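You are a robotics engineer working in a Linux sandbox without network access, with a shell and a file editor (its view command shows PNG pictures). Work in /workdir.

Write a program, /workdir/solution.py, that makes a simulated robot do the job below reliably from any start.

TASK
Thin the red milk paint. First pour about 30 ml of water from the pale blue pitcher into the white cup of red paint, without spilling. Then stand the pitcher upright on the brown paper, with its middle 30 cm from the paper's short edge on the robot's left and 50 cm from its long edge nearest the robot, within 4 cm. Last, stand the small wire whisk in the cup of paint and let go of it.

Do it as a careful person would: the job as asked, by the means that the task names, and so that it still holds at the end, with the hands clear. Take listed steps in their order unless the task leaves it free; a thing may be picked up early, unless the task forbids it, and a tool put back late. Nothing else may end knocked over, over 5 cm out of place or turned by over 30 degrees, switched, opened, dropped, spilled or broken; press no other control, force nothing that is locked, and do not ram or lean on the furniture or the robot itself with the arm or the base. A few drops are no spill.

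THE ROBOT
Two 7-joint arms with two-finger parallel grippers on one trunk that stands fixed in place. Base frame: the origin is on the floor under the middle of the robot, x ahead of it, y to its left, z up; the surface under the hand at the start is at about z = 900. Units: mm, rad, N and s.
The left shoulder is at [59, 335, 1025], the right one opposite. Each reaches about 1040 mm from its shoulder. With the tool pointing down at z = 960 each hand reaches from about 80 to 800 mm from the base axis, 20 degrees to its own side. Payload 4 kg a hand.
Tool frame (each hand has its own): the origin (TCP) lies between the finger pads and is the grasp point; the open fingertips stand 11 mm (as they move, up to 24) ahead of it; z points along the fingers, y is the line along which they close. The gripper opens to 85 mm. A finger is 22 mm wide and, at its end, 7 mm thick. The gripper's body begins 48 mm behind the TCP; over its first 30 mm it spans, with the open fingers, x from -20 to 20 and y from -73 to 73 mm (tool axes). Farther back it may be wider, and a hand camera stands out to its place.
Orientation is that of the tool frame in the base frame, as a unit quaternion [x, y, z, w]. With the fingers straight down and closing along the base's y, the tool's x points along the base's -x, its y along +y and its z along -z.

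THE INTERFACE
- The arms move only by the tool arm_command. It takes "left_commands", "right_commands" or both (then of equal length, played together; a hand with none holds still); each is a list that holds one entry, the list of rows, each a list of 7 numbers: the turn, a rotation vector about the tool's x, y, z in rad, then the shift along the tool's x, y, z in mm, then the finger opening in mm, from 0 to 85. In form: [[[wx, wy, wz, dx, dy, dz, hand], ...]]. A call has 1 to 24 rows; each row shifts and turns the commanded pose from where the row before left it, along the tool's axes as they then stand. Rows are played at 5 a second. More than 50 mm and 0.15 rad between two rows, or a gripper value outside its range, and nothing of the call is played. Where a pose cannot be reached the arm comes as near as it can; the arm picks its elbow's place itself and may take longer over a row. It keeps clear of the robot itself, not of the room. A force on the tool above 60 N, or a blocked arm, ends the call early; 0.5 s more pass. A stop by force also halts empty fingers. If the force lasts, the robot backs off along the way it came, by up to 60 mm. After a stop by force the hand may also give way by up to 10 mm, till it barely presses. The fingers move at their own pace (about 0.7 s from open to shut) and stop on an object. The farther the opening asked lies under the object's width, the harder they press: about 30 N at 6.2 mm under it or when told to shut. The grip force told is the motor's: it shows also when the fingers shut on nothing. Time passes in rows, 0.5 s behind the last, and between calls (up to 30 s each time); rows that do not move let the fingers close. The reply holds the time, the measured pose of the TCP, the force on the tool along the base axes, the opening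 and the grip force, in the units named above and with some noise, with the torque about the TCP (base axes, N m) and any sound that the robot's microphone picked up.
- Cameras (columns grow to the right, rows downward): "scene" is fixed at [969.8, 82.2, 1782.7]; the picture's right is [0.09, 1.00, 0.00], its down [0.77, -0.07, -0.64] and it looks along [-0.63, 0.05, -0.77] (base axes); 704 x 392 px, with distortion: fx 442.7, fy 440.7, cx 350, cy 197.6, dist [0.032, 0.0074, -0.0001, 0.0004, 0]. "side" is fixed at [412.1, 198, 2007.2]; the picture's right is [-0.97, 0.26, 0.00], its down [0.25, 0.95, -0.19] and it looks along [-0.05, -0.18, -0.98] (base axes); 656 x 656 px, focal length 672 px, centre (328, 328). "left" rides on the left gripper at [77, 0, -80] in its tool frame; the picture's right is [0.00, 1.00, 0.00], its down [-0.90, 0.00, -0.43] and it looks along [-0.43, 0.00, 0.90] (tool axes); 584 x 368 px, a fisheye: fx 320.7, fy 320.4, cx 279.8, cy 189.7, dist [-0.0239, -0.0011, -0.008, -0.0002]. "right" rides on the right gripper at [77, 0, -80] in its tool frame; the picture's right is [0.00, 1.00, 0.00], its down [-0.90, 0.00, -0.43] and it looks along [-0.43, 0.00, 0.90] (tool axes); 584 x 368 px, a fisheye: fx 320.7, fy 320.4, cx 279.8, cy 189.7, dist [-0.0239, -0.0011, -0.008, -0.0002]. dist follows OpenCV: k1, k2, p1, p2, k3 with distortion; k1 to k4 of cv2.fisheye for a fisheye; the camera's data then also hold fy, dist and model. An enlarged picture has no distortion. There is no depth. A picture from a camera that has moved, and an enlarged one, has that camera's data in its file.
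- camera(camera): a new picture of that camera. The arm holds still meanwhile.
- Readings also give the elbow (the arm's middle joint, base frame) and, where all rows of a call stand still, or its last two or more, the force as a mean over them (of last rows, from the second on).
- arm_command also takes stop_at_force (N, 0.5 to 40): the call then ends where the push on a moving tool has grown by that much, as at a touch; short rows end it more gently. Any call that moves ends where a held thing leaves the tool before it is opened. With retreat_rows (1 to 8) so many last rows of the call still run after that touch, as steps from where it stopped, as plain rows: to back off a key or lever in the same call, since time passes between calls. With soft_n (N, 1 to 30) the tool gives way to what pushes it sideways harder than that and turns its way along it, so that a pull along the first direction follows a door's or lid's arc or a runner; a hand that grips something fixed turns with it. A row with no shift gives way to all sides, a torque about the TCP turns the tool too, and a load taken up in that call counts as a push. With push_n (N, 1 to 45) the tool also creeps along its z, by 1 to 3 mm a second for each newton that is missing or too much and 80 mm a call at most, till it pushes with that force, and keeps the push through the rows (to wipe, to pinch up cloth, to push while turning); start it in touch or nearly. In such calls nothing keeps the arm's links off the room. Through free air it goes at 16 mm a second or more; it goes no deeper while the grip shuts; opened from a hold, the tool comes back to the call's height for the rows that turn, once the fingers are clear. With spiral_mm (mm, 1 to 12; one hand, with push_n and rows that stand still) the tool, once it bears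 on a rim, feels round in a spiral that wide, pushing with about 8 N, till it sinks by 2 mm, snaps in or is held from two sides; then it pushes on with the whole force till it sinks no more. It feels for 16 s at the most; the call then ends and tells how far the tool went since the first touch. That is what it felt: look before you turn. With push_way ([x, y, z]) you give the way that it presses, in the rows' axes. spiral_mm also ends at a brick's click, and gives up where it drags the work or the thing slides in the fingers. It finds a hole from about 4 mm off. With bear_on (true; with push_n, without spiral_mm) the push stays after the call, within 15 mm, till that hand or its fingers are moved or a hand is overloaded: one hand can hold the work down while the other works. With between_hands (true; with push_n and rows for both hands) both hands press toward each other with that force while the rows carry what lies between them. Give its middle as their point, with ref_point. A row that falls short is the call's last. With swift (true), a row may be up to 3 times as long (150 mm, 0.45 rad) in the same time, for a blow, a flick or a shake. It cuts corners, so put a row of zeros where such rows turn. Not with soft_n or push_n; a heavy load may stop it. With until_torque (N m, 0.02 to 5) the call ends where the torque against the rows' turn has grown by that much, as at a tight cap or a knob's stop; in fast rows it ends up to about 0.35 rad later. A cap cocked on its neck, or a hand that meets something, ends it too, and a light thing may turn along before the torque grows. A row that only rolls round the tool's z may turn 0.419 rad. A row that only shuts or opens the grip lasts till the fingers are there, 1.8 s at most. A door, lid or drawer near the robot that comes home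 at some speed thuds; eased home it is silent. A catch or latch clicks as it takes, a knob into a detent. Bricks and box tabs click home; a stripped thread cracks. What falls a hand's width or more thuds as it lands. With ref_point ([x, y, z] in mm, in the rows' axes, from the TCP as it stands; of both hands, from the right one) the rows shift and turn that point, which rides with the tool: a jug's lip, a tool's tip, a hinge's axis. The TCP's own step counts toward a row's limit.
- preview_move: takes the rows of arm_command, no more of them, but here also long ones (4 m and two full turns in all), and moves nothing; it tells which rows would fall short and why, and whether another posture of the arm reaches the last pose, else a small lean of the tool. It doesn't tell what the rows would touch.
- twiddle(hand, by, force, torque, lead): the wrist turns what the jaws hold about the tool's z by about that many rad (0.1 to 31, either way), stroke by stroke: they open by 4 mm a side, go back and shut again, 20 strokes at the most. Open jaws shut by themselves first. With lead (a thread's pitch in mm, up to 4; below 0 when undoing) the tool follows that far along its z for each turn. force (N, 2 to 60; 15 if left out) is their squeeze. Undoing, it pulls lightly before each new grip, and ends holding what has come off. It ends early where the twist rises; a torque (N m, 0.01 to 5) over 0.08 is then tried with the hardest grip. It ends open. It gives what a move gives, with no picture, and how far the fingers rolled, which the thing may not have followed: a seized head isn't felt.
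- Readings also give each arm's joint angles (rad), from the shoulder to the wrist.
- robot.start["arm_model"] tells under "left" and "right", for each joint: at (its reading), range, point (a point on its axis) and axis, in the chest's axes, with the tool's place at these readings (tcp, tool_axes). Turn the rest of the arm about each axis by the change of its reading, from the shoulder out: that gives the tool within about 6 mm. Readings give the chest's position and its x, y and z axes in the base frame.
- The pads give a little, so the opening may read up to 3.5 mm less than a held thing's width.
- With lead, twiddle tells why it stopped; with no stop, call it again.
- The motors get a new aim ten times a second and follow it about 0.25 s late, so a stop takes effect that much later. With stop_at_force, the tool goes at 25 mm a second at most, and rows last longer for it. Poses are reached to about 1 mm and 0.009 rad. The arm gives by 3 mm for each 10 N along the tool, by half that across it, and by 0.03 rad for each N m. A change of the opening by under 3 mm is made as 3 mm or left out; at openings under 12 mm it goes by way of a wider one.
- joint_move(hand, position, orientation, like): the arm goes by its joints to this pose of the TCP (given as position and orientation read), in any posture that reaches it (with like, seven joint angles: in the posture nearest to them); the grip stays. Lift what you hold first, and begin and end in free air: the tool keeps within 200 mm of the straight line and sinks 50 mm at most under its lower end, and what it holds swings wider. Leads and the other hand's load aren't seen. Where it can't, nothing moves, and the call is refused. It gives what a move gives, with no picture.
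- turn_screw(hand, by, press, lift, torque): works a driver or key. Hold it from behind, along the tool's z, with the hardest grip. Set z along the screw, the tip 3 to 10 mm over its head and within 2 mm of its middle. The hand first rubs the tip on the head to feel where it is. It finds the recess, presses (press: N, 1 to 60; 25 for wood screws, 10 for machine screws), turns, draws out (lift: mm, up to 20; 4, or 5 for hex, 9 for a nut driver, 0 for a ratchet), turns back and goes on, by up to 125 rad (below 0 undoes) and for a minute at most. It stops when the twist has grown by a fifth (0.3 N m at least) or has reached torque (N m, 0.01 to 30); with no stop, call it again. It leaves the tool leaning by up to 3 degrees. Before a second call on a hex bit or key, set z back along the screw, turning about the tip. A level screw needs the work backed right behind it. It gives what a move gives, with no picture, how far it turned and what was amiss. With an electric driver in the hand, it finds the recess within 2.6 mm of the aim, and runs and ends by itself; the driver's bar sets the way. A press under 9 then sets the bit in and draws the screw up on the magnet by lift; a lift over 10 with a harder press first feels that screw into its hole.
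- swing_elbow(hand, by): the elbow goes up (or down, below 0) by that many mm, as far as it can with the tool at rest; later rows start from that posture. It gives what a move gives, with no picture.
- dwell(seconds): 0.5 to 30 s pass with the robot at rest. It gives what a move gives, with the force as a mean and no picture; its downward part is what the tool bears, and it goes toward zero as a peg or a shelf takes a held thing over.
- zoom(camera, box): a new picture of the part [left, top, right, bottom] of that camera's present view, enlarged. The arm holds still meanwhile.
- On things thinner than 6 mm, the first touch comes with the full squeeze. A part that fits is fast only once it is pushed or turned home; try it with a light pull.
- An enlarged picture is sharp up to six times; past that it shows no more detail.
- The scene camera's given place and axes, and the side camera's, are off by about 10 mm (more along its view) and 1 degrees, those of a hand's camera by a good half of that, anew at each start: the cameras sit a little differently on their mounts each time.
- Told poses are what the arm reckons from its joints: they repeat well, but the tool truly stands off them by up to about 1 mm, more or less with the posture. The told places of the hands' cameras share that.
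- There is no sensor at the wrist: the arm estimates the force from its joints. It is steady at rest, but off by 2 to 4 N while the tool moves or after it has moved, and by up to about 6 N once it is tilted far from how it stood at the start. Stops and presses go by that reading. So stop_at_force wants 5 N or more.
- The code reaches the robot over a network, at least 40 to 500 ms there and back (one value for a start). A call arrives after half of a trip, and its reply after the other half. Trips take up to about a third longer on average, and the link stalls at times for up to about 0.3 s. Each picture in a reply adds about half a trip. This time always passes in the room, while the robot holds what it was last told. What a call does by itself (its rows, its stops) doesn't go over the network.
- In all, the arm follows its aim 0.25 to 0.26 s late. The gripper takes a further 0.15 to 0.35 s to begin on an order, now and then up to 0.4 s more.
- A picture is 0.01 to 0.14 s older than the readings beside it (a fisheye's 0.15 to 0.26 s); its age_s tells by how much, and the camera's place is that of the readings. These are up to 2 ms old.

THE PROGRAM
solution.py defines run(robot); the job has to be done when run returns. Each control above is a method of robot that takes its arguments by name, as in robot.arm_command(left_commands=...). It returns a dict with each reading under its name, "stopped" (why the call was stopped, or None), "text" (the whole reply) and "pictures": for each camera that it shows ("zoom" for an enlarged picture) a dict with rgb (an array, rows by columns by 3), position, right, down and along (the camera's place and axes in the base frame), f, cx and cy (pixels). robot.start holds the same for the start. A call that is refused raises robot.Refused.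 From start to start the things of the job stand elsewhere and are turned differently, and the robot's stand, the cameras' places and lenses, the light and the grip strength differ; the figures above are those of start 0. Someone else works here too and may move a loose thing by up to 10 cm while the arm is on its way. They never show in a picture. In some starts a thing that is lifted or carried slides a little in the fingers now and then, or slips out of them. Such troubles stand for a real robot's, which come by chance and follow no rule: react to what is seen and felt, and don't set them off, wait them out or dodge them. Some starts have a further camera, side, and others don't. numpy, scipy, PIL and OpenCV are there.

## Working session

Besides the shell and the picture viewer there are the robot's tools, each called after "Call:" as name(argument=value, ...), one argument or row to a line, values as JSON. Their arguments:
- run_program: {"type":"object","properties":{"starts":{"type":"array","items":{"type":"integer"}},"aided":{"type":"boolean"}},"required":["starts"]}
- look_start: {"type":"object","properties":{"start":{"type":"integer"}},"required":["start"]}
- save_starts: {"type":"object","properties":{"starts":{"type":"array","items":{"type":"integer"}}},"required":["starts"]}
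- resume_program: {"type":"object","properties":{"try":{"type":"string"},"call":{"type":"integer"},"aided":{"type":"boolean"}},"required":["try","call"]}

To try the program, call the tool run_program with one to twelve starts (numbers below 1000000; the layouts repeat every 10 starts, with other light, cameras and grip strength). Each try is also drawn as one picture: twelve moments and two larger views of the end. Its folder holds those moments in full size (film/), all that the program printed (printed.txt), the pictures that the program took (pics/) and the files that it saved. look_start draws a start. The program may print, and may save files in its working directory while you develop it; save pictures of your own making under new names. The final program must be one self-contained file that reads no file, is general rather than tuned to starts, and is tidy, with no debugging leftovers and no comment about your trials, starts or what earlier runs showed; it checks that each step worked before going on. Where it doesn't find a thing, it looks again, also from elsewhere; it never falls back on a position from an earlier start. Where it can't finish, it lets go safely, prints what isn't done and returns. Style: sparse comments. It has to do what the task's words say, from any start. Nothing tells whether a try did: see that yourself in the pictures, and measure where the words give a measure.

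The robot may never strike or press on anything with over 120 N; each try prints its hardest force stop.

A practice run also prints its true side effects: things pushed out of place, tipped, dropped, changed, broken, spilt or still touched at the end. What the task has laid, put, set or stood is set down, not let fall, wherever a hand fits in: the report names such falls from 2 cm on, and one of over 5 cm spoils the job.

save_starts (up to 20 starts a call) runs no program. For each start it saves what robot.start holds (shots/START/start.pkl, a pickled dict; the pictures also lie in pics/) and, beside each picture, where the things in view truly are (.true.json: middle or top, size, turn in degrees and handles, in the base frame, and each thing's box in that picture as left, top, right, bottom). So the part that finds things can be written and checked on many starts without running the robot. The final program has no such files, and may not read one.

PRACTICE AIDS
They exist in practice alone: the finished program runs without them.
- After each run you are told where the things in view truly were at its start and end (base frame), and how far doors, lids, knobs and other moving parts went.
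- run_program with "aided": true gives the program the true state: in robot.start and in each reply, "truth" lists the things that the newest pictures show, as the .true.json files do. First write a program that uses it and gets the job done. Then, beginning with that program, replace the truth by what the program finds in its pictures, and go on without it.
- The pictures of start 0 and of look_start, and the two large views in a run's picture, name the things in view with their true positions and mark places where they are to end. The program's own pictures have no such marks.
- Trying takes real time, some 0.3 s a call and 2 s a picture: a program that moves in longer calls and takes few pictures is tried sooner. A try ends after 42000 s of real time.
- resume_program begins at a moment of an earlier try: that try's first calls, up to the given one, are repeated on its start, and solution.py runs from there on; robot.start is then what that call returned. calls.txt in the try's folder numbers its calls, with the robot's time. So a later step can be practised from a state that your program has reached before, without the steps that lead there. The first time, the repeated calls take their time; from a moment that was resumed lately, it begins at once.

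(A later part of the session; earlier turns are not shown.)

```bash
cd /workdir; cat src/e_job.py
```

```text
# ---------------------------------------------------------------- the job

# Where the hand cameras go to see the table: hand, camera place, point looked at, roll in degrees.
STATIONS = [("right", (400, -40, 1300), (380, -170), 110), ("right", (300, -200, 1350), (280, -170), 130),
            ("right", (370, -200, 1360), (420, -160), 180), ("right", (400, -400, 1310), (400, -200), -110),
            ("right", (430, -620, 1250), (450, -380), -110),
            ("left", (420, 450, 1310), (480, 270), 110), ("left", (400, 230, 1360), (520, 230), 180),
            ("left", (400, 70, 1300), (480, 260), -110), ("left", (300, 400, 1350), (450, 400), 180)]
ASIDE = np.array([-90, 150, 0])
PRESS_N = 20.0
ML_PER_MM = 7.1
ML_PER_RAD = 1100.0  # what the pitcher gives in the end for a tilt past the brink
ML_AHEAD = 14.0  # the tilt is set for this much more than is wanted, to keep the stream brisk
DRAIN_S = 3.5
# A still, a stirred and a churning surface: ml that it reads too low, its scatter, and the odds that it looks uneven.
SURFACES = np.array([[0, 1, 0.04], [4, 2, 0.1], [11, 5.5, 0.6]])


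class Gauge:
    """Tells by the liquid's edge on the cup's far wall how much has come into the cup."""

    def __init__(self, body, hand, cup, bearing):
        self.body, self.hand, self.cup = body, hand, cup
        self.facing = bearing + np.pi + rad(np.arange(-45, 46, 9.0))
        wall = place_of(cup) + 48 * heading(self.facing)
        self.box = body.look(hand).box_round(np.r_[wall + 22 * UP, wall + 64 * UP], 15)
        view = body.zoom(hand, self.box)
        rough = np.median(paint_levels(view, cup, self.facing, np.full(len(wall), 22.0), 40))
        self.base = paint_levels(view, cup, self.facing, np.full(len(wall), rough - 5), 10)
        if np.median(np.abs(self.base - rough)) > 1.5:
            raise Again("the paint's level is not to be seen")

    def read(self):
        """Millilitres added, and whether the surface is uneven."""
        levels = paint_levels(self.body.zoom(self.hand, self.box), self.cup, self.facing, self.base - 4, 15)
        added = (levels - self.base) * ML_PER_MM
        return np.median(added), np.median(np.abs(added - np.median(added))) > 2.5


class Stream:
    """Reckons what has left the pitcher for many guesses at its brink and pace, and weighs them by the gauge."""

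    def __init__(self):
        self.brink, self.pace, self.churns = combinations(rad(np.arange(52, 88, 0.05)), np.linspace(-0.4, 0.4, 5), [0, 1])
        self.misfit = 0.5 * ((self.brink - rad(66)) / rad(6)) ** 2 + 0.5 * (self.pace / 0.2) ** 2 + 1.2 * self.churns
        self.out = np.zeros(len(self.brink))
        self.since = self.tilt = 0.0
        self.pauses = 0

    def after(self, seconds):
        due = np.maximum(ML_PER_RAD * (self.tilt - self.brink) - self.out, 0)
        return self.out + due * (1 - np.exp(-seconds * np.exp(self.pace) / DRAIN_S))

    def tilted(self, now, tilt):
        self.out, self.since, self.tilt = self.after(now - self.since), now, tilt

    def weigh(self, seconds, reading, uneven):
        unseen, scatter, odds = SURFACES[(self.tilt > self.brink - rad(0.6)) * (1 + self.churns)].T
        off = (self.after(seconds) - unseen - reading) / scatter
        self.misfit += np.log(scatter * (1 + off ** 2) / (odds if uneven else 1 - odds))

    def settle(self, amount):
        either_way = self.misfit.reshape(-1, 2).min(1).repeat(2)
        self.misfit = 0.3 * either_way + 1.2 * self.churns + 0.5 * ((self.out - amount) / 2) ** 2
        self.out[:] = amount
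        self.pauses += 1

    def likely(self, values, share=0.5):
        order = np.argsort(values)
        weights = np.cumsum(np.exp(self.misfit.min() - self.misfit[order]))
        return values[order[np.searchsorted(weights, share * weights[-1])]]


class Job:
    def __init__(self, robot):
        self.body = Body(robot)
        self.fixed = Room(180.0)
        self.at, self.stand = {}, None
        self.worker, self.holder = HANDS
        self.held = self.taken = self.grip = self.width = self.tilt = self.hold = self.unloaded = None
        self.poured, self.misses = 0.0, collections.Counter()

    # ------------------------------------------------------------ getting about

    def room(self, hand, *left_out):
        """What this hand has to keep off; without a hand, neither arm is in it."""
        room = self.fixed.beside(self.body.frame, np.full(len(self.body.frame), 48))
        if hand:
            room = room.beside(self.body.balls(other(hand)), BALL_RADII)
        for name in self.at.keys() - {self.held, *left_out}:
            room = room.including(name, self.at[name])
        return room

    def travel(self, hand, ways):
        """Goes by the joints to the entry posture of the best way that can be got to; gives that way, or None."""
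        body, arm, room = self.body, self.body.arms[hand], self.room(hand)
        t = np.linspace(0, 1, 10)[:, None, None]
        ways = Ways(ways, cost=ways.cost + 0.04 * norm(ways.entry - body.joints(hand))).best(8)
        for k, goal in enumerate(ways.entry):
            start = body.joints(hand)
            vias = (start + goal) / 2 + arm.rng.normal(size=(80, 7)) * np.linspace(0, 0.7, 80)[:, None]
            vias = np.clip(vias, arm.low + 0.1, arm.high - 0.1)
            balls = arm.balls(np.r_[start + t * (vias - start), vias + t * (goal - vias)].reshape(-1, 7))
            gaps = np.minimum(arm.own_gap(balls), room.gap(balls[:, 3:], BALL_RADII[3:]) - 10).reshape(20, -1)
            need = np.minimum(30, np.minimum(gaps[0, 0] + 6 * np.arange(20), gaps[-1, 0] + 6 * np.arange(20)[::-1]) - 3)
            clear = np.flatnonzero((gaps >= need[:, None]).all(0))
            if len(clear):
                via = vias[clear[0]]
                if clear[0] == 0 and body.jump(hand, goal) or all(
                        body.jump(hand, q) for q in ((start + via) / 2, via, (via + goal) / 2, goal)):
                    return ways(k)
        return None

    def visit(self, hand, poses):
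        arm = self.body.arms[hand]
        q, _ = arm.postures(poses, self.body.joints(hand), max(8, 72 // len(poses)))
        return self.travel(hand, Ways(entry=q, ease=ease_of(arm, q, self.room(hand), 85), cost=np.zeros(len(q)))) is not None

    def rest(self, hand):
        place = [300, 1.25 * self.body.arms[hand].shoulder[1], TABLE + 340]
        return self.visit(hand, pose(place, about("z", rad(np.arange(0, 360, 45.0))) @ about("y", np.pi)))

    def move(self, hand, waypoints, step, **options):
        """A move that is stopped is taken back to the last waypoint passed."""
        passed = np.concatenate([self.body.tool(hand)[None], np.reshape(waypoints, (-1, 4, 4))])
        stopped = self.body.follow(hand, waypoints, step, **options)
        self.check_grip()
        if stopped:
            distances = norm(place_of(passed) - place_of(self.body.tool(hand)))
            self.body.follow(hand, passed[max(distances.argmin() - 1, 0)], 8, turn=0.04)
            raise Again(f"the {hand} arm stopped: {stopped}")

    def withdraw(self, hand, by):
        tool = self.body.tool(hand) @ pose([0, 0, -by])
        self.body.follow(hand, [tool, shifted(tool, 40 * UP)], 12)

    # ------------------------------------------------------------ looking

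    def look_from(self, hand, eye, target, rolls):
        poses = camera_poses(np.array(eye, float), np.r_[target[:2], TABLE], rad(rolls))
        return [self.body.look(hand)] if self.visit(hand, poses) else []

    def look_over_table(self, hands, shift=(0, 0, 0)):
        views = []
        for hand in hands:
            self.body.set_fingers(hand, 0)
            for _, eye, target, roll in (station for station in STATIONS if station[0] == hand):
                views += self.look_from(hand, np.add(eye, shift), target, roll + np.array([-12, 0, 12]))
            self.rest(hand)
        return views

    def survey(self):
        views = []
        for shift in ((0, 0, 0), (70, 40, -20), (-50, -50, 30)):
            views += self.look_over_table(HANDS, shift)
            calibrate(views, self.body.mount_error)
            found = {name: find(views) for name, find in FIND.items()}
            self.at, self.stand = {name: T for name, T in found.items() if T is not None}, find_stand(views)
            if len(self.at) == len(found) and self.stand is not None:
                break
        missing = [name for name in ("pitcher", "cup") if name not in self.at] + ["paper"] * (self.stand is None)
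        if missing:
            raise Trouble("did not find the " + ", the ".join(missing))
        self.fixed = Room(height_map(views, self.at))
        if place_of(self.at["pitcher"])[1] < place_of(self.at["cup"])[1]:
            self.holder, self.worker = HANDS

    def search(self, hand, name, near):
        """Looks for a thing round a place, and then over the whole table."""
        shoulder = self.body.arms[hand].shoulder * [1, 1, 0]
        out = (near - shoulder) * [1, 1, 0]
        eyes = shoulder + min(norm(out), 440) * heading(np.arctan2(out[1], out[0]) + np.array([-0.3, 0, 0.3])) + (TABLE + 400) * UP
        self.body.set_fingers(hand, 0)
        views = [view for eye in eyes for view in self.look_from(hand, eye, near, np.arange(0, 360, 30.0))]
        T = FIND[name](views) if views else None
        if T is None:
            T = FIND[name](self.look_over_table([h for h in HANDS if self.hold is None or h != self.holder]))
        if T is None:
            raise Trouble(f"did not find the {name}")
        self.at[name] = T

    def confirm(self, hand, name):
        """A last look before a touch; small errors are taken up, and a thing that has been moved is sought anew."""
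        before = self.at[name]
        T = REFIND[name]([self.body.look(hand)], before)
        if T is None or norm(place_of(T) - place_of(before)) > 12:
            self.withdraw(hand, 40)
            self.body.shift(hand, 50 * UP, 20)
            self.search(hand, name, place_of(before))
            raise Again(f"the {name} was not where it had been seen")
        self.at[name] = T

    # ------------------------------------------------------------ holding the cup

    def rated_holds(self, jug):
        """Ways to hold the cup, rated by the room they leave for pouring from this pitcher and for the whisk."""
        body, cup, arm, holder = self.body, self.at["cup"], self.body.arms[self.worker], self.body.arms[self.holder]
        near = body.joints(self.worker)
        if self.hold is None:
            ways = holds(holder, body.joints(self.holder), cup, self.room(None, "cup", "pitcher").including("pitcher", jug))
        else:
            ways = Ways(q=body.joints(self.holder)[None], bearing=self.hold.bearing[None], ease=np.ones(1), cost=np.zeros(1))
        room = self.room(None, "pitcher")
        options = pours(arm, grasps(arm, near, "pitcher", jug, room), jug, cup, self.room(None, "pitcher", "cup"))
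        options = options.best(200, np.c_[options.index, wrap(options.yaw) * 8, options.postures[:, -1, [2, 4]] > 0])
        ways = leaving_room(ways, holder, arm, "pitcher", options)
        return self.rated_for_whisk(ways).best(8)

    def rated_for_whisk(self, ways):
        if "whisk" not in self.at:
            return ways
        arm, room = self.body.arms[self.worker], self.room(None, "pitcher", "whisk")
        options = dips(arm, grasps(arm, self.body.joints(self.worker), "whisk", self.at["whisk"], room), self.at["whisk"], self.at["cup"], room)
        options = options.best(150, np.c_[options.index, options.handle * 8, options.roll * 2])
        return leaving_room(ways, self.body.arms[self.holder], arm, "whisk", options)

    def hold_cup(self, ways):
        """The light cup is held down by its rim while things go into it."""
        body, hand = self.body, self.holder
        if body.opening(hand) < 80:
            body.set_fingers(hand, 85)
        way = self.travel(hand, ways)
        if way is None:
            raise Again("found no way to the cup")
        self.move(hand, [way.ready], 25)
        self.confirm(hand, "cup")
        self.move(hand, [shifted(pressing(self.at["cup"], way.bearing, way.pitch), 24 * UP)], 15)
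        self.confirm(hand, "cup")
        self.hold = way
        self.move(hand, [shifted(pressing(self.at["cup"], way.bearing, way.pitch), 5 * UP)], 6)
        body.wait(0.5)
        self.unloaded = body.force(hand)[2]
        self.press()

    def press(self):
        for _ in range(22):
            if self.body.force(self.holder)[2] - self.unloaded > PRESS_N - 2:
                return self.body.bear_down(self.holder, PRESS_N + self.unloaded)
            self.body.shift(self.holder, -1.5 * UP, 2)
        self.free_cup()
        self.search(self.holder, "cup", place_of(self.at["cup"]))
        raise Again("did not feel the cup")

    def keep_pressing(self):
        if self.body.force(self.holder)[2] - self.unloaded < PRESS_N - 6:
            self.press()

    def free_cup(self):
        if self.hold is not None:
            bearing, self.hold = self.hold.bearing, None
            self.body.shift(self.holder, (8 + 0.6 * PRESS_N) * UP, 4)
            tool = self.body.tool(self.holder)
            self.body.follow(self.holder, [shifted(tool, 8 * UP + 45 * heading(bearing)), shifted(tool, 90 * UP + 70 * heading(bearing))], 10)

    # ------------------------------------------------------------ taking and carrying

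    def grasps_of(self, name):
        hand = self.worker
        if self.held == name:
            return Ways(index=np.zeros(1), q=self.body.joints(hand)[None], grip=self.grip[None], ease=np.ones(1), cost=np.zeros(1))
        return grasps(self.body.arms[hand], self.body.joints(hand), name, self.at[name], self.room(hand, name), self.misses[name])

    def pose_of(self, name):
        return self.body.tool(self.worker) @ inv(self.grip) if self.held == name else self.at[name]

    def planned(self, name, plan, relay=True):
        """Takes the thing, if it is not yet in the hand, in a way that suits the plan; gives the best way on from there."""
        if self.held != name:
            ways = plan(self.grasps_of(name), self.at[name])
            for _ in range(2):
                if ways.top < 0.4:
                    ways = max(ways, plan(self.grasps_of(name), self.at[name]), key=lambda ways: ways.top)
            aside = self.spare_spot(self.stand + ASIDE)
            if name == "pitcher" and relay and ways.top < -1 and norm(place_of(self.at[name]) - aside) > 60:
                self.put_jug(self.planned(name, self.placing_at(aside), False))
                raise Again("the pitcher had to be moved first")
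            self.take(name, ways.best(20, ways.entry * 3))
        ways = plan(self.grasps_of(name), self.pose_of(name))
        if ways.top < -1:
            self.put_back()
            raise Again(f"found no way on with the {name}")
        return ways.best(1)(0)

    def take(self, name, ways):
        body, hand, sizes = self.body, self.worker, GRIPS[name]
        way = self.travel(hand, ways)
        if way is None:
            raise Again(f"found no way to the {name}")
        body.set_fingers(hand, sizes.open)
        for back in (sizes.back, 50):
            self.move(hand, [self.at[name] @ way.grip @ pose([0, 0, -back])], 20)
            self.confirm(hand, name)
        goal = self.at[name] @ way.grip
        body.follow(hand, [goal], 5, stop_at_force=9)
        if norm(place_of(body.tool(hand)) - place_of(goal)) < 6:
            body.set_fingers(hand, sizes.held + 12)
            body.set_fingers(hand, 0)
            self.held = name
            self.grip = self.taken = inv(self.at[name]) @ body.tool(hand)
            self.width = body.opening(hand)
            self.move(hand, [shifted(body.tool(hand), 22 * UP)], 5)
        if self.held is None:
            self.misses[name] += 1
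            self.lost(name, place_of(self.at[name]))
        if name == "pitcher":
            self.level_jug()

    def check_grip(self):
        if self.held and abs(self.body.opening(self.worker) - GRIPS[self.held].held) > 0.15 * GRIPS[self.held].held + 3:
            self.lost(self.held, place_of(self.pose_of(self.held)))

    def lost(self, name, near):
        """Lets what the hand has missed or lost come to rest, and looks for it."""
        self.held = None
        self.at[name] = pose(np.r_[near[:2], place_of(self.at[name])[2]], axes_of(self.at[name]))
        self.body.wait(1)
        self.body.set_fingers(self.worker, GRIPS[name].open)
        self.withdraw(self.worker, 80)
        self.body.wait(4)
        self.search(self.worker, name, near)
        raise Again(f"the {name} is not in the hand")

    def see_grip(self):
        """Finds how the pitcher hangs in the fingers: most likely as it was taken, else as it was last, or swung."""
        view, tool = self.body.look(self.worker), self.body.tool(self.worker)
        guesses = [(self.taken, 0.4, 0.0)] + [(self.grip @ pose(R=about("y", swing)), 1.0, 0.06 + 0.4 * abs(swing))
                                              for swing in rad([0, -10, 10, -20, 20])]
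        best = 0.68
        for grip, looseness, doubt in guesses:
            shape = [carry(inv(grip), part) for part in JUG]
            T, share = fit_shape([view], "blue", shape, tool, looseness * np.array([5, 2, 6, 0.06, 0.15, 0.06]))
            if share - doubt > best:
                best, self.grip = share - doubt, grip @ inv(T) @ tool

    def mind_grip(self, strictly=True):
        """A pitcher that has slid in the fingers is set down, to be taken anew; unless strictly, only if it can be at once."""
        slide = inv(self.taken) @ self.grip
        slid = norm(place_of(slide)) > 10 or norm(rotvec(axes_of(slide))) > rad(11) or self.width - self.body.opening(self.worker) > 2.5
        if slid and (strictly or self.place_below() is not None):
            self.put_back(soon=True)
            raise Again("the pitcher slid in the fingers")

    def place_below(self):
        """Where the pitcher in the hand can be stood at once and taken again, or None."""
        T, now = self.at["pitcher"], self.pose_of("pitcher")
        if norm(place_of(now) - place_of(T)) < 50 and norm(turn_between(now, T)) < 0.5:
            return T
        below = np.r_[carry(now, JUG_CENTRE[None])[0, :2], TABLE]
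        T = pose(self.spare_spot(below, np.inf), about("z", angles_of(now)[0]))
        route = Ways(path=blend(now, T, 5)[None], ease=np.ones(1), cost=np.zeros(1))
        ways = carried(self.body.arms[self.worker], self.grasps_of("pitcher"), route, self.room(self.worker), "pitcher", 80)
        return T if norm(place_of(T) - below) < 50 and len(ways.ease) else None

    def level_jug(self):
        self.see_grip()
        self.mind_grip()
        self.move(self.worker, [shifted(self.at["pitcher"], CARRY_HEIGHT * UP) @ self.grip], 6, turn=0.04)

    def carry_jug(self, route, strictly):
        """In stages, with a look at the grip after each."""
        for to_go, stage in zip((2, 1, 0), np.array_split(route, 3)):
            self.move(self.worker, stage @ self.grip, 22, turn=0.08, ease=True)
            self.see_grip()
            if strictly or to_go:
                self.mind_grip(strictly)

    def set_down(self, T):
        """Lowers what is held till the table takes it, and lets go."""
        body, hand, name = self.body, self.worker, self.held
        self.move(hand, [shifted(T, 8 * UP) @ self.grip], 12, turn=0.08)
        body.follow(hand, [shifted(T, -14 * UP) @ self.grip], 2, stop_at_force=8)
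        self.held, self.at[name] = None, T
        body.set_fingers(hand, GRIPS[name].held + 10)
        body.set_fingers(hand, GRIPS[name].open)

    def leave_jug(self, T):
        self.set_down(T)
        self.body.follow(self.worker, [self.body.tool(self.worker) @ pose([0, 0, -70])], 10)
        self.confirm(self.worker, "pitcher")
        self.withdraw(self.worker, 10)

    def put_jug(self, way):
        self.carry_jug(way.path[1:-1], strictly=False)
        self.leave_jug(way.path[-1])

    def placing_at(self, spot):
        return lambda ways, jug: placings(self.body.arms[self.worker], ways, jug, spot, self.room(self.worker, "pitcher"))

    def spare_spot(self, near, within=570):
        """A free place on the paper for the pitcher, not too far from the shoulder."""
        spots = self.stand + np.stack(combinations(np.arange(-380, 121, 20.0), np.arange(-500, 221, 20.0), 0), -1)
        free = self.room(self.worker, "pitcher").gap(spots[:, None] + 110 * UP, np.zeros(1)) > 108
        reach = norm((spots - self.body.arms[self.worker].shoulder)[:, :2])
        return spots[(norm(spots - near) + 1e3 * ~free + 3 * np.maximum(reach - within, 0)).argmin()]

    def put_back(self, soon=False):
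        if self.held is None:
            return
        T, now = self.at[self.held], self.pose_of(self.held)
        if self.held == "pitcher":
            below = self.place_below()
            if below is T or soon and below is not None:
                return self.leave_jug(below)
            near, aside = self.spare_spot(place_of(now)), self.spare_spot(self.stand + ASIDE)
            for spot in [near] * soon + [aside, place_of(T), near]:
                ways = self.placing_at(spot)(self.grasps_of("pitcher"), now).best(1)
                if len(ways.ease):
                    return self.put_jug(ways(0))
        self.move(self.worker, [shifted(self.body.tool(self.worker), 70 * UP), shifted(T, 90 * UP) @ self.grip], 15, turn=0.06)
        self.set_down(T)
        self.withdraw(self.worker, 80)

    def turn_jug(self, merit):
        """Stands the pitcher another way round, if that makes for a much better pour."""
        plan = self.placing_at(self.spare_spot(self.stand + ASIDE))
        ways = plan(self.grasps_of("pitcher"), self.at["pitcher"])
        ends = ways.best(7, wrap(angles_of(ways.path[:, -1])[0]) / rad(60))
        merits = [self.rated_holds(T).top + 0.3 * own for T, own in zip(ends.path[:, -1], ends.merit)]
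        if max(merits, default=-9) > merit + 0.35:
            yaw = angles_of(ends.path[np.argmax(merits), -1])[0]

            def turned(ways, jug):
                ways = plan(ways, jug)
                return ways(np.abs(wrap(angles_of(ways.path[:, -1])[0] - yaw)) < rad(10))

            self.put_jug(self.planned("pitcher", turned))
            return True
        return False

    # ------------------------------------------------------------ the three steps

    def pour(self):
        body, arm = self.body, self.body.arms[self.worker]
        if self.held is None:
            ways = self.rated_holds(self.at["pitcher"])
            if ways.top < -0.05 and self.turn_jug(ways.top):
                ways = self.rated_holds(self.at["pitcher"])
            if self.hold is not None and ways.top < -1:
                self.free_cup()
                self.rest(self.holder)
                raise Again("the hand on the cup leaves no room to pour")
            if self.hold is None:
                if body.tool(self.worker)[2, 3] < TABLE + 300:
                    self.rest(self.worker)
                self.hold_cup(ways)
        way = self.planned("pitcher", lambda ways, jug: pours(arm, ways, jug, self.at["cup"], self.room(self.worker, "pitcher", "cup")))
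        self.carry_jug(way.path[1:1 - len(TILTS)], strictly=True)
        self.keep_pressing()
        self.meter(way.yaw)

    def tip(self, yaw, tilt, speed):
        path = pouring(self.at["cup"], yaw, np.linspace(self.tilt, tilt, 5)) @ self.grip
        self.tilt = tilt
        self.move(self.worker, path[1:], 15, turn=speed, start=path[0])

    def meter(self, yaw):
        """Lets water run, tips back and reads the level at rest, till enough is in."""
        self.tilt, before, start = FIRST_TILT, self.poured, DRY_TILT
        self.move(self.worker, [pouring(self.at["cup"], yaw, self.tilt) @ self.grip], 5, turn=0.02)
        gauge, stream = Gauge(self.body, self.holder, self.at["cup"], self.hold.bearing), Stream()
        try:
            while self.poured < POUR_ML - 5:
                self.tip(yaw, start, 0.03)
                self.trickle(yaw, gauge, stream, POUR_ML - before)
                reached = self.tilt
                self.tip(yaw, reached - rad(10), 0.06)
                self.body.wait(2.5)
                stream.settle(np.median([gauge.read()[0] for _ in range(3)]))
                self.poured = before + stream.likely(stream.out)
                start = min(reached, stream.likely(stream.brink + stream.out / ML_PER_RAD, 0.1))
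        except Again:
            self.poured = max(self.poured, before + stream.likely(stream.after(1)))
            raise
        finally:
            if self.held:
                self.tip(yaw, FIRST_TILT, 0.04)

    def trickle(self, yaw, gauge, stream, wanted):
        """Tilts on and reads the gauge by turns; returns when enough is on its way, or to let churning paint come to rest."""
        beat = 1.0
        while self.tilt < MOST_TILT + rad(10):
            now = self.body.now["time"]
            stream.tilted(now, angles_of(self.pose_of("pitcher"))[1])
            stream.weigh(beat / 2, *gauge.read())
            if stream.likely(stream.churns) and stream.pauses < 2 and stream.likely(stream.after(beat)) < wanted / 2:
                return stream.tilted(now + beat, 0.0)
            for delay in np.arange(0, 0.8 * beat, 0.1):
                if stream.likely(stream.after(beat + delay)) > wanted - 0.5:
                    time.sleep(delay)
                    return stream.tilted(now + beat + delay, 0.0)
            aim = stream.likely(stream.brink, 0.3) + (wanted + ML_AHEAD) / ML_PER_RAD
            self.tip(yaw, self.tilt + np.clip(aim - stream.tilt, rad(0.03), rad(1.05)), 0.03)
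            beat = self.body.now["time"] - now
        raise Trouble("the pitcher gives no more water")

    def stand_jug(self):
        inward = unit((self.body.arms[self.worker].shoulder - self.stand) * [1, 1, 0])
        aim = self.stand + 8 * inward

        def plan(ways, jug):
            first = self.placing_at(aim)(ways, jug)
            return first if first.top > 0.1 else self.placing_at(aim + 12 * inward)(ways, jug)

        def off():
            return self.held or norm(carry(self.at["pitcher"], JUG_MIDDLE[None])[0] - aim) > 22

        if off():
            self.put_jug(self.planned("pitcher", plan))
        if off():
            raise Again("the pitcher stands off its place")

    def stand_whisk(self):
        body, hand, arm = self.body, self.worker, self.body.arms[self.worker]
        if "whisk" not in self.at:
            self.search(hand, "whisk", place_of(self.at["cup"]))

        def plan(ways, whisk):
            ways = dips(arm, ways, whisk, self.at["cup"], self.room(hand, "whisk"))
            return ways(handle_clears(ways.handle, self.hold.bearing))

        if self.held is None and (self.hold is None or plan(self.grasps_of("whisk"), self.at["whisk"]).top < -1):
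            ways = self.rated_for_whisk(holds(body.arms[self.holder], body.joints(self.holder), self.at["cup"], self.room(None, "cup")))
            if not (ways.leaves > -1).any():
                self.search(hand, "whisk", place_of(self.at["whisk"]))
                raise Again("found no way to take the whisk")
            self.free_cup()
            self.rest(hand)
            self.hold_cup(ways(ways.leaves > -1))
        way = self.planned("whisk", plan)
        self.move(hand, way.path[:-2] @ self.grip, 22)
        self.keep_pressing()
        if body.let_go_at(hand, way.path[-2:] @ self.grip, GRIPS["whisk"].open):
            self.move(hand, way.path[-3] @ self.grip, 8)
            raise Again("the whisk did not go in")
        self.held = None
        del self.at["whisk"]
        body.follow(hand, [body.tool(hand) @ pose([0, 0, -40])], 12)
        self.free_cup()
        self.withdraw(hand, 30)
        body.set_fingers(hand, 70)
        _, share = fit_shape([body.look(hand)], "red", WHISK_HANDLE, way.path[-1], [8, 12, 8, 0, 0.15, 0.15])
        if share < 0.3:
            self.search(hand, "whisk", place_of(self.at["cup"]))
            raise Again("the whisk did not stay in the cup")

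    def clear_off(self):
        self.put_back()
        self.rest(self.worker)
        self.free_cup()
        self.rest(self.holder)


def attempt(step, tries=8):
    for left in range(tries - 1, -1, -1):
        try:
            return step()
        except Again as why:
            if not left:
                raise
            print(f"Trying again: {why}.")


def run(robot):
    job = Job(robot)
    steps = {"find the things": job.survey, "pour the water": job.pour,
             "stand the pitcher on its place": job.stand_jug, "stand the whisk in the cup": job.stand_whisk}
    try:
        for name, step in list(steps.items()):
            attempt(step)
            del steps[name]
    except Exception as why:
        print(f"Stopped: {why}. Not done: {'; '.join(steps)}.")
    try:
        attempt(job.clear_off, 2)
    except Exception as why:
        print(f"Could not clear the hands: {why}.")
    if not steps:
        print(f"Done, with about {job.poured:.0f} ml poured.")
```

```bash
cd /workdir; cat src/a_base.py
```

```text
"""Thin the red paint: pour 30 ml from the pitcher, stand the pitcher on the paper, stand the whisk in the cup."""
import collections
import copy
import time

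import cv2
import numpy as np
from scipy import ndimage, optimize, spatial

UP = np.array([0.0, 0.0, 1.0])
TABLE = 900.0
POUR_ML = 30.0
FROM_LEFT, FROM_NEAR = 300.0, 500.0
UNSURVEYED_HEIGHT = 80.0
HANDS = ("left", "right")
rad = np.radians


class Trouble(Exception):
    """A step cannot be done."""


class Again(Trouble):
    """Things are not as planned; the step is to be planned anew."""


# ---------------------------------------------------------------- geometry (poses are 4 x 4, also stacked)

def unit(v):
    v = np.asarray(v, float)
    return v / (np.linalg.norm(v, axis=-1, keepdims=True) + 1e-12)


def norm(v):
    return np.linalg.norm(v, axis=-1)


def wrap(angle):
    return (angle + np.pi) % (2 * np.pi) - np.pi


def heading(angle):
    angle = np.asarray(angle, float)
    return np.stack([np.cos(angle), np.sin(angle), 0 * angle], -1)


def skew(v):
    x, y, z = np.moveaxis(v, -1, 0)
    o = 0 * x
    return np.stack([o, -z, y, z, o, -x, -y, x, o], -1).reshape(v.shape[:-1] + (3, 3))


def rotation(w):
    w = np.asarray(w, float)
    angle, k = norm(w)[..., None, None], skew(unit(w))
    return np.eye(3) + np.sin(angle) * k + (1 - np.cos(angle)) * k @ k


def rotvec(R):
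    v = np.stack([R[..., 2, 1] - R[..., 1, 2], R[..., 0, 2] - R[..., 2, 0], R[..., 1, 0] - R[..., 0, 1]], -1)
    return unit(v) * np.arctan2(norm(v), np.trace(R, axis1=-2, axis2=-1) - 1)[..., None]


def about(axis, angle):
    return rotation(np.multiply.outer(angle, np.eye(3)["xyz".index(axis)]))


def pose(p=(0, 0, 0), R=np.eye(3)):
    p = np.asarray(p, float)
    T = np.zeros(np.broadcast_shapes(p.shape[:-1], R.shape[:-2]) + (4, 4))
    T[..., :3, :3], T[..., :3, 3], T[..., 3, 3] = R, p, 1
    return T


def place_of(T):
    return T[..., :3, 3]


def axes_of(T):
    return T[..., :3, :3]


def shifted(T, by):
    return pose(place_of(T) + by, axes_of(T))


def carry(T, points):
    return points @ np.swapaxes(axes_of(T), -1, -2) + place_of(T)[..., None, :]


inv = np.linalg.inv


def turn_between(A, B):
    return rotvec(np.swapaxes(axes_of(A), -1, -2) @ axes_of(B))


def blend(A, B, steps):
    """Poses after A up to B, along a new first axis."""
    t = np.arange(1, steps + 1) / steps
    A, B = np.broadcast_arrays(A, B)
    return pose(place_of(A) + np.multiply.outer(t, place_of(B) - place_of(A)),
                axes_of(A) @ rotation(np.multiply.outer(t, turn_between(A, B))))


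def quaternion(R):
    m = R + R.T - np.trace(R) * np.eye(3)
    v = np.array([R[2, 1] - R[1, 2], R[0, 2] - R[2, 0], R[1, 0] - R[0, 1]])
    return np.linalg.eigh(np.block([[m, v[:, None]], [v, np.trace(R)]]))[1][:, -1]


def from_quaternion(q):
    q = unit(q)
    k = skew(q[:3])
    return np.eye(3) + 2 * q[3] * k + 2 * k @ k


# ---------------------------------------------------------------- the arms

HAND_BALLS = np.array([[0, 4, 4, 13], [0, -4, 4, 13], [0, 10, -22, 15], [0, -10, -22, 15], [0, 24, -62, 22], [0, -24, -62, 22],
                       [0, 0, -105, 42], [0, 0, -155, 46], [77, 0, -85, 26], [58, 22, -178, 28], [58, -22, -178, 28]], float)
HAND_SPREAD = np.outer([0.5, -0.5, 0.5, -0.5, 0.34, -0.34, 0, 0, 0, 0, 0], [0, 1, 0])
LINK_BALLS = [(1, 3, t, 50) for t in np.linspace(0, 1, 7)] + [(3, 5, t, 47) for t in np.linspace(0.2, 1, 5)] \
    + [(5, 6, t, 46) for t in (0.35, 0.7)]
BALL_RADII = np.r_[[b[3] for b in LINK_BALLS], HAND_BALLS[:, 3]]
FINGERS = len(LINK_BALLS) + np.arange(4)
TRUNK_RADIUS = 45
CAMERA = pose([77, 0, -80], np.array([[0, 1, 0], unit([-0.9025, 0, -0.4308]), unit([-0.4308, 0, 0.9025])]).T)


class Arm:
    """Kinematics of one arm, for many postures at once."""

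    def __init__(self, start, name):
        model = start["arm_model"][name]
        chest = pose(start["chest position"], np.array(start["chest axes"]).T)
        self.at = np.array(model["at"])
        self.low, self.high = np.array(model["range"]).T
        self.points = carry(chest, np.array(model["point"]))
        self.axes = unit(np.array(model["axis"]) @ axes_of(chest).T)
        self.cross = skew(self.axes)
        self.tool = chest @ pose(model["tcp"], from_quaternion(quaternion(np.array(model["tool_axes"]).T)))
        self.shoulder = self.points[1]
        self.foot = np.linspace(self.shoulder - 180 * UP, self.shoulder, 4)
        self.rng = np.random.default_rng(0)

    def forward(self, q):
        d = (q - self.at)[..., None, None]
        turns = np.eye(3) + np.sin(d) * self.cross + (1 - np.cos(d)) * (self.cross @ self.cross)
        R, t = np.tile(np.eye(3), (len(q), 1, 1)), np.zeros((len(q), 3))
        points, axes = np.empty((2, len(q), 7, 3))
        for i in range(7):
            points[:, i], axes[:, i] = R @ self.points[i] + t, R @ self.axes[i]
            R = R @ turns[:, i]
            t = points[:, i] - R @ self.points[i]
        return pose(t, R) @ self.tool, points, axes

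    def solve(self, goal, q, rounds, margin=0.0):
        """Least joint change from q to each goal; also tells which goals were reached."""
        for i in range(rounds + 1):
            T, points, axes = self.forward(q)
            miss = np.c_[(place_of(goal) - place_of(T)) / 300, rotvec(axes_of(goal) @ np.swapaxes(axes_of(T), 1, 2))]
            if i == rounds:
                return q, norm(miss) < 0.008
            miss *= np.minimum(1, 0.5 / (norm(miss) + 1e-9))[:, None]
            J = np.concatenate([np.cross(axes, place_of(T)[:, None] - points) / 300, axes], 2)
            push = (J @ miss[..., None])[..., 0]
            J[((q <= self.low + margin) & (push < 0)) | ((q >= self.high - margin) & (push > 0))] = 0
            step = J @ np.linalg.solve(np.swapaxes(J, 1, 2) @ J + 0.001 * np.eye(6), miss[..., None])
            q = np.clip(q + step[..., 0], self.low + margin, self.high - margin)

    def postures(self, goals, near, tries):
        """Different postures that reach the goals, with the index of each one's goal."""
        index = np.repeat(np.arange(len(goals)), tries)
        q = self.rng.uniform([-1.6, -0.3, -1.3, 0.5, -2.8, -1.9, -2.9], [2.2, 1.2, 1.3, 2, 2.8, 1.9, 2.9], (len(index), 7))
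        q[::tries] = near
        q, reached = self.solve(goals[index], q, 25, 0.07)
        return q[reached], index[reached]

    def slack(self, q):
        return np.minimum(q - self.low, self.high - q).min(-1)

    def balls(self, q, opening=85.0):
        T, points, _ = self.forward(q)
        links = np.stack([points[:, a] * (1 - t) + points[:, b] * t for a, b, t, _ in LINK_BALLS], 1)
        return np.concatenate([links, carry(T, HAND_BALLS[:, :3] + opening * HAND_SPREAD)], 1)

    def own_gap(self, balls):
        """Clearance from the trunk, from the arm's own foot and from its upper arm."""
        trunk = norm(balls[..., :2]) - BALL_RADII - TRUNK_RADIUS
        outer, radii = balls[:, 11:], BALL_RADII[11:]
        inner = np.concatenate([np.broadcast_to(self.foot, (len(balls), 4, 3)), balls[:, 1:4]], 1)
        return np.minimum(trunk.min(1), (norm(outer[:, :, None] - inner[:, None]).min(2) - radii - 50).min(1))


def gap_between(balls, radii, others, other_radii):
    gaps = spatial.distance.cdist(others, balls.reshape(-1, 3))
    gaps -= other_radii[:, None]
    return (gaps.min(0).reshape(balls.shape[:-1]) - radii).min(-1)


# ---------------------------------------------------------------- the link to the robot

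class Body:
    def __init__(self, robot):
        self.robot = robot
        self.now = dict(robot.start)
        self.arms = {hand: Arm(robot.start, hand) for hand in HANDS}
        self.asked = {hand: min(85.0, self.now[hand + "_opening"]) for hand in HANDS}
        self.mount_error = {hand: np.zeros(6) for hand in HANDS}
        self.paper_tints = {hand: [] for hand in HANDS}
        self.frame = np.concatenate([np.outer(np.arange(850, 1400, 50), UP)] + [arm.foot for arm in self.arms.values()])

    def call(self, name, **arguments):
        reply = getattr(self.robot, name)(**arguments)
        self.now.update(reply)
        return reply

    def tool(self, hand):
        return pose(self.now[hand + "_position"], from_quaternion(self.now[hand + "_orientation"]))

    def joints(self, hand):
        return np.array(self.now[hand + "_joint angles"])

    def balls(self, hand):
        return self.arms[hand].balls(self.joints(hand)[None], self.opening(hand))[0]

    def opening(self, hand):
        return self.now[hand + "_opening"]

    def force(self, hand):
        return np.array(self.now[hand + "_contact_force"])

    def wait(self, seconds):
        return self.call("dwell", seconds=seconds)

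    def rows(self, hand, start, path):
        steps = inv(np.concatenate([start[None], path[:-1]])) @ path
        return np.c_[rotvec(axes_of(steps)), place_of(steps), np.full(len(path), self.asked[hand])].tolist()

    def follow(self, hand, waypoints, step=35.0, turn=0.1, ease=False, start=None, **options):
        """Runs the tool through the waypoints, reckoned from start if given; tells why it stopped early, or None."""
        start = self.tool(hand) if start is None else start
        path = paced(np.concatenate([start[None], np.reshape(waypoints, (-1, 4, 4))]), step, turn, ease)
        for first in range(0, len(path), 24):
            part = path[first:first + 24]
            reply = self.call("arm_command", **{hand + "_commands": [self.rows(hand, start, part)]}, **options)
            if reply["stopped"]:
                return reply["stopped"]
            start = part[-1]
            miss = inv(start) @ self.tool(hand)
            if norm(place_of(miss)) > 14 or norm(rotvec(axes_of(miss))) > 0.08:
                return "out of reach"
        return None

    def shift(self, hand, by, step, **options):
        return self.follow(hand, [shifted(self.tool(hand), by)], step, **options)

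    def set_fingers(self, hand, opening):
        self.asked[hand] = float(opening)
        self.call("arm_command", **{hand + "_commands": [[[0, 0, 0, 0, 0, 0, float(opening)]] * 2]})

    def let_go_at(self, hand, waypoints, opening):
        """A short move that opens the fingers as it ends; tells why it stopped early, or None."""
        start = self.tool(hand)
        rows = self.rows(hand, start, paced(np.concatenate([start[None], waypoints]), 16, 0.04, False))
        stopped = self.call("arm_command", **{hand + "_commands": [rows + [[0, 0, 0, 0, 0, 0, float(opening)]]]})["stopped"]
        if not stopped:
            self.asked[hand] = float(opening)
        return stopped

    def bear_down(self, hand, force):
        """The hand goes on pressing down till it is moved."""
        self.call("arm_command", **{hand + "_commands": [[[0, 0, 0, 0, 0, 0, self.asked[hand]]] * 4]},
                  push_n=float(force), push_way=(-UP @ axes_of(self.tool(hand))).tolist(), bear_on=True)

    def jump(self, hand, q):
        """Goes to a posture by the joints; tells whether it got there."""
        goal = self.arms[hand].forward(q[None])[0][0]
        try:
            reply = self.call("joint_move", hand=hand, position=place_of(goal).tolist(),
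                              orientation=quaternion(axes_of(goal)).tolist(), like=q.tolist())
        except self.robot.Refused:
            return False
        return not reply["stopped"] and norm(place_of(self.tool(hand)) - place_of(goal)) < 10

    def look(self, camera):
        return self.view(camera, self.call("camera", camera=camera)["pictures"][camera])

    def zoom(self, camera, box):
        return self.view(camera, self.call("zoom", camera=camera, box=[int(v) for v in box])["pictures"]["zoom"])

    def view(self, camera, picture):
        return View(picture, camera, self.mount_error[camera], self.tool(camera), self.opening(camera), self.paper_tints[camera])


def paced(waypoints, step, turn, ease):
    """Rows of even length along the waypoints, shorter at each call's ends if eased."""
    A, B = waypoints[:-1], waypoints[1:]
    turns = turn_between(A, B)
    lengths = np.maximum(norm(place_of(B) - place_of(A)) / step, norm(turns) / turn) + 1e-9
    marks = np.r_[0, np.cumsum(lengths)]
    count = int(np.ceil(marks[-1]))
    while True:
        k = np.arange(count)
        to_end = np.minimum(np.minimum(k % 24, 23 - k % 24), count - 1 - k)
        weights = np.minimum(1, (to_end + 1) / 4) if ease else np.ones(count)
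        if weights.sum() >= marks[-1]:
            break
        count += 1
    at = np.cumsum(weights) / weights.sum() * marks[-1]
    i = np.clip(np.searchsorted(marks, at) - 1, 0, len(A) - 1)
    t = ((at - marks[i]) / lengths[i])[:, None]
    return pose(place_of(A)[i] * (1 - t) + place_of(B)[i] * t, axes_of(A)[i] @ rotation(turns[i] * t))


def other(hand):
    return HANDS[1 - HANDS.index(hand)]
```

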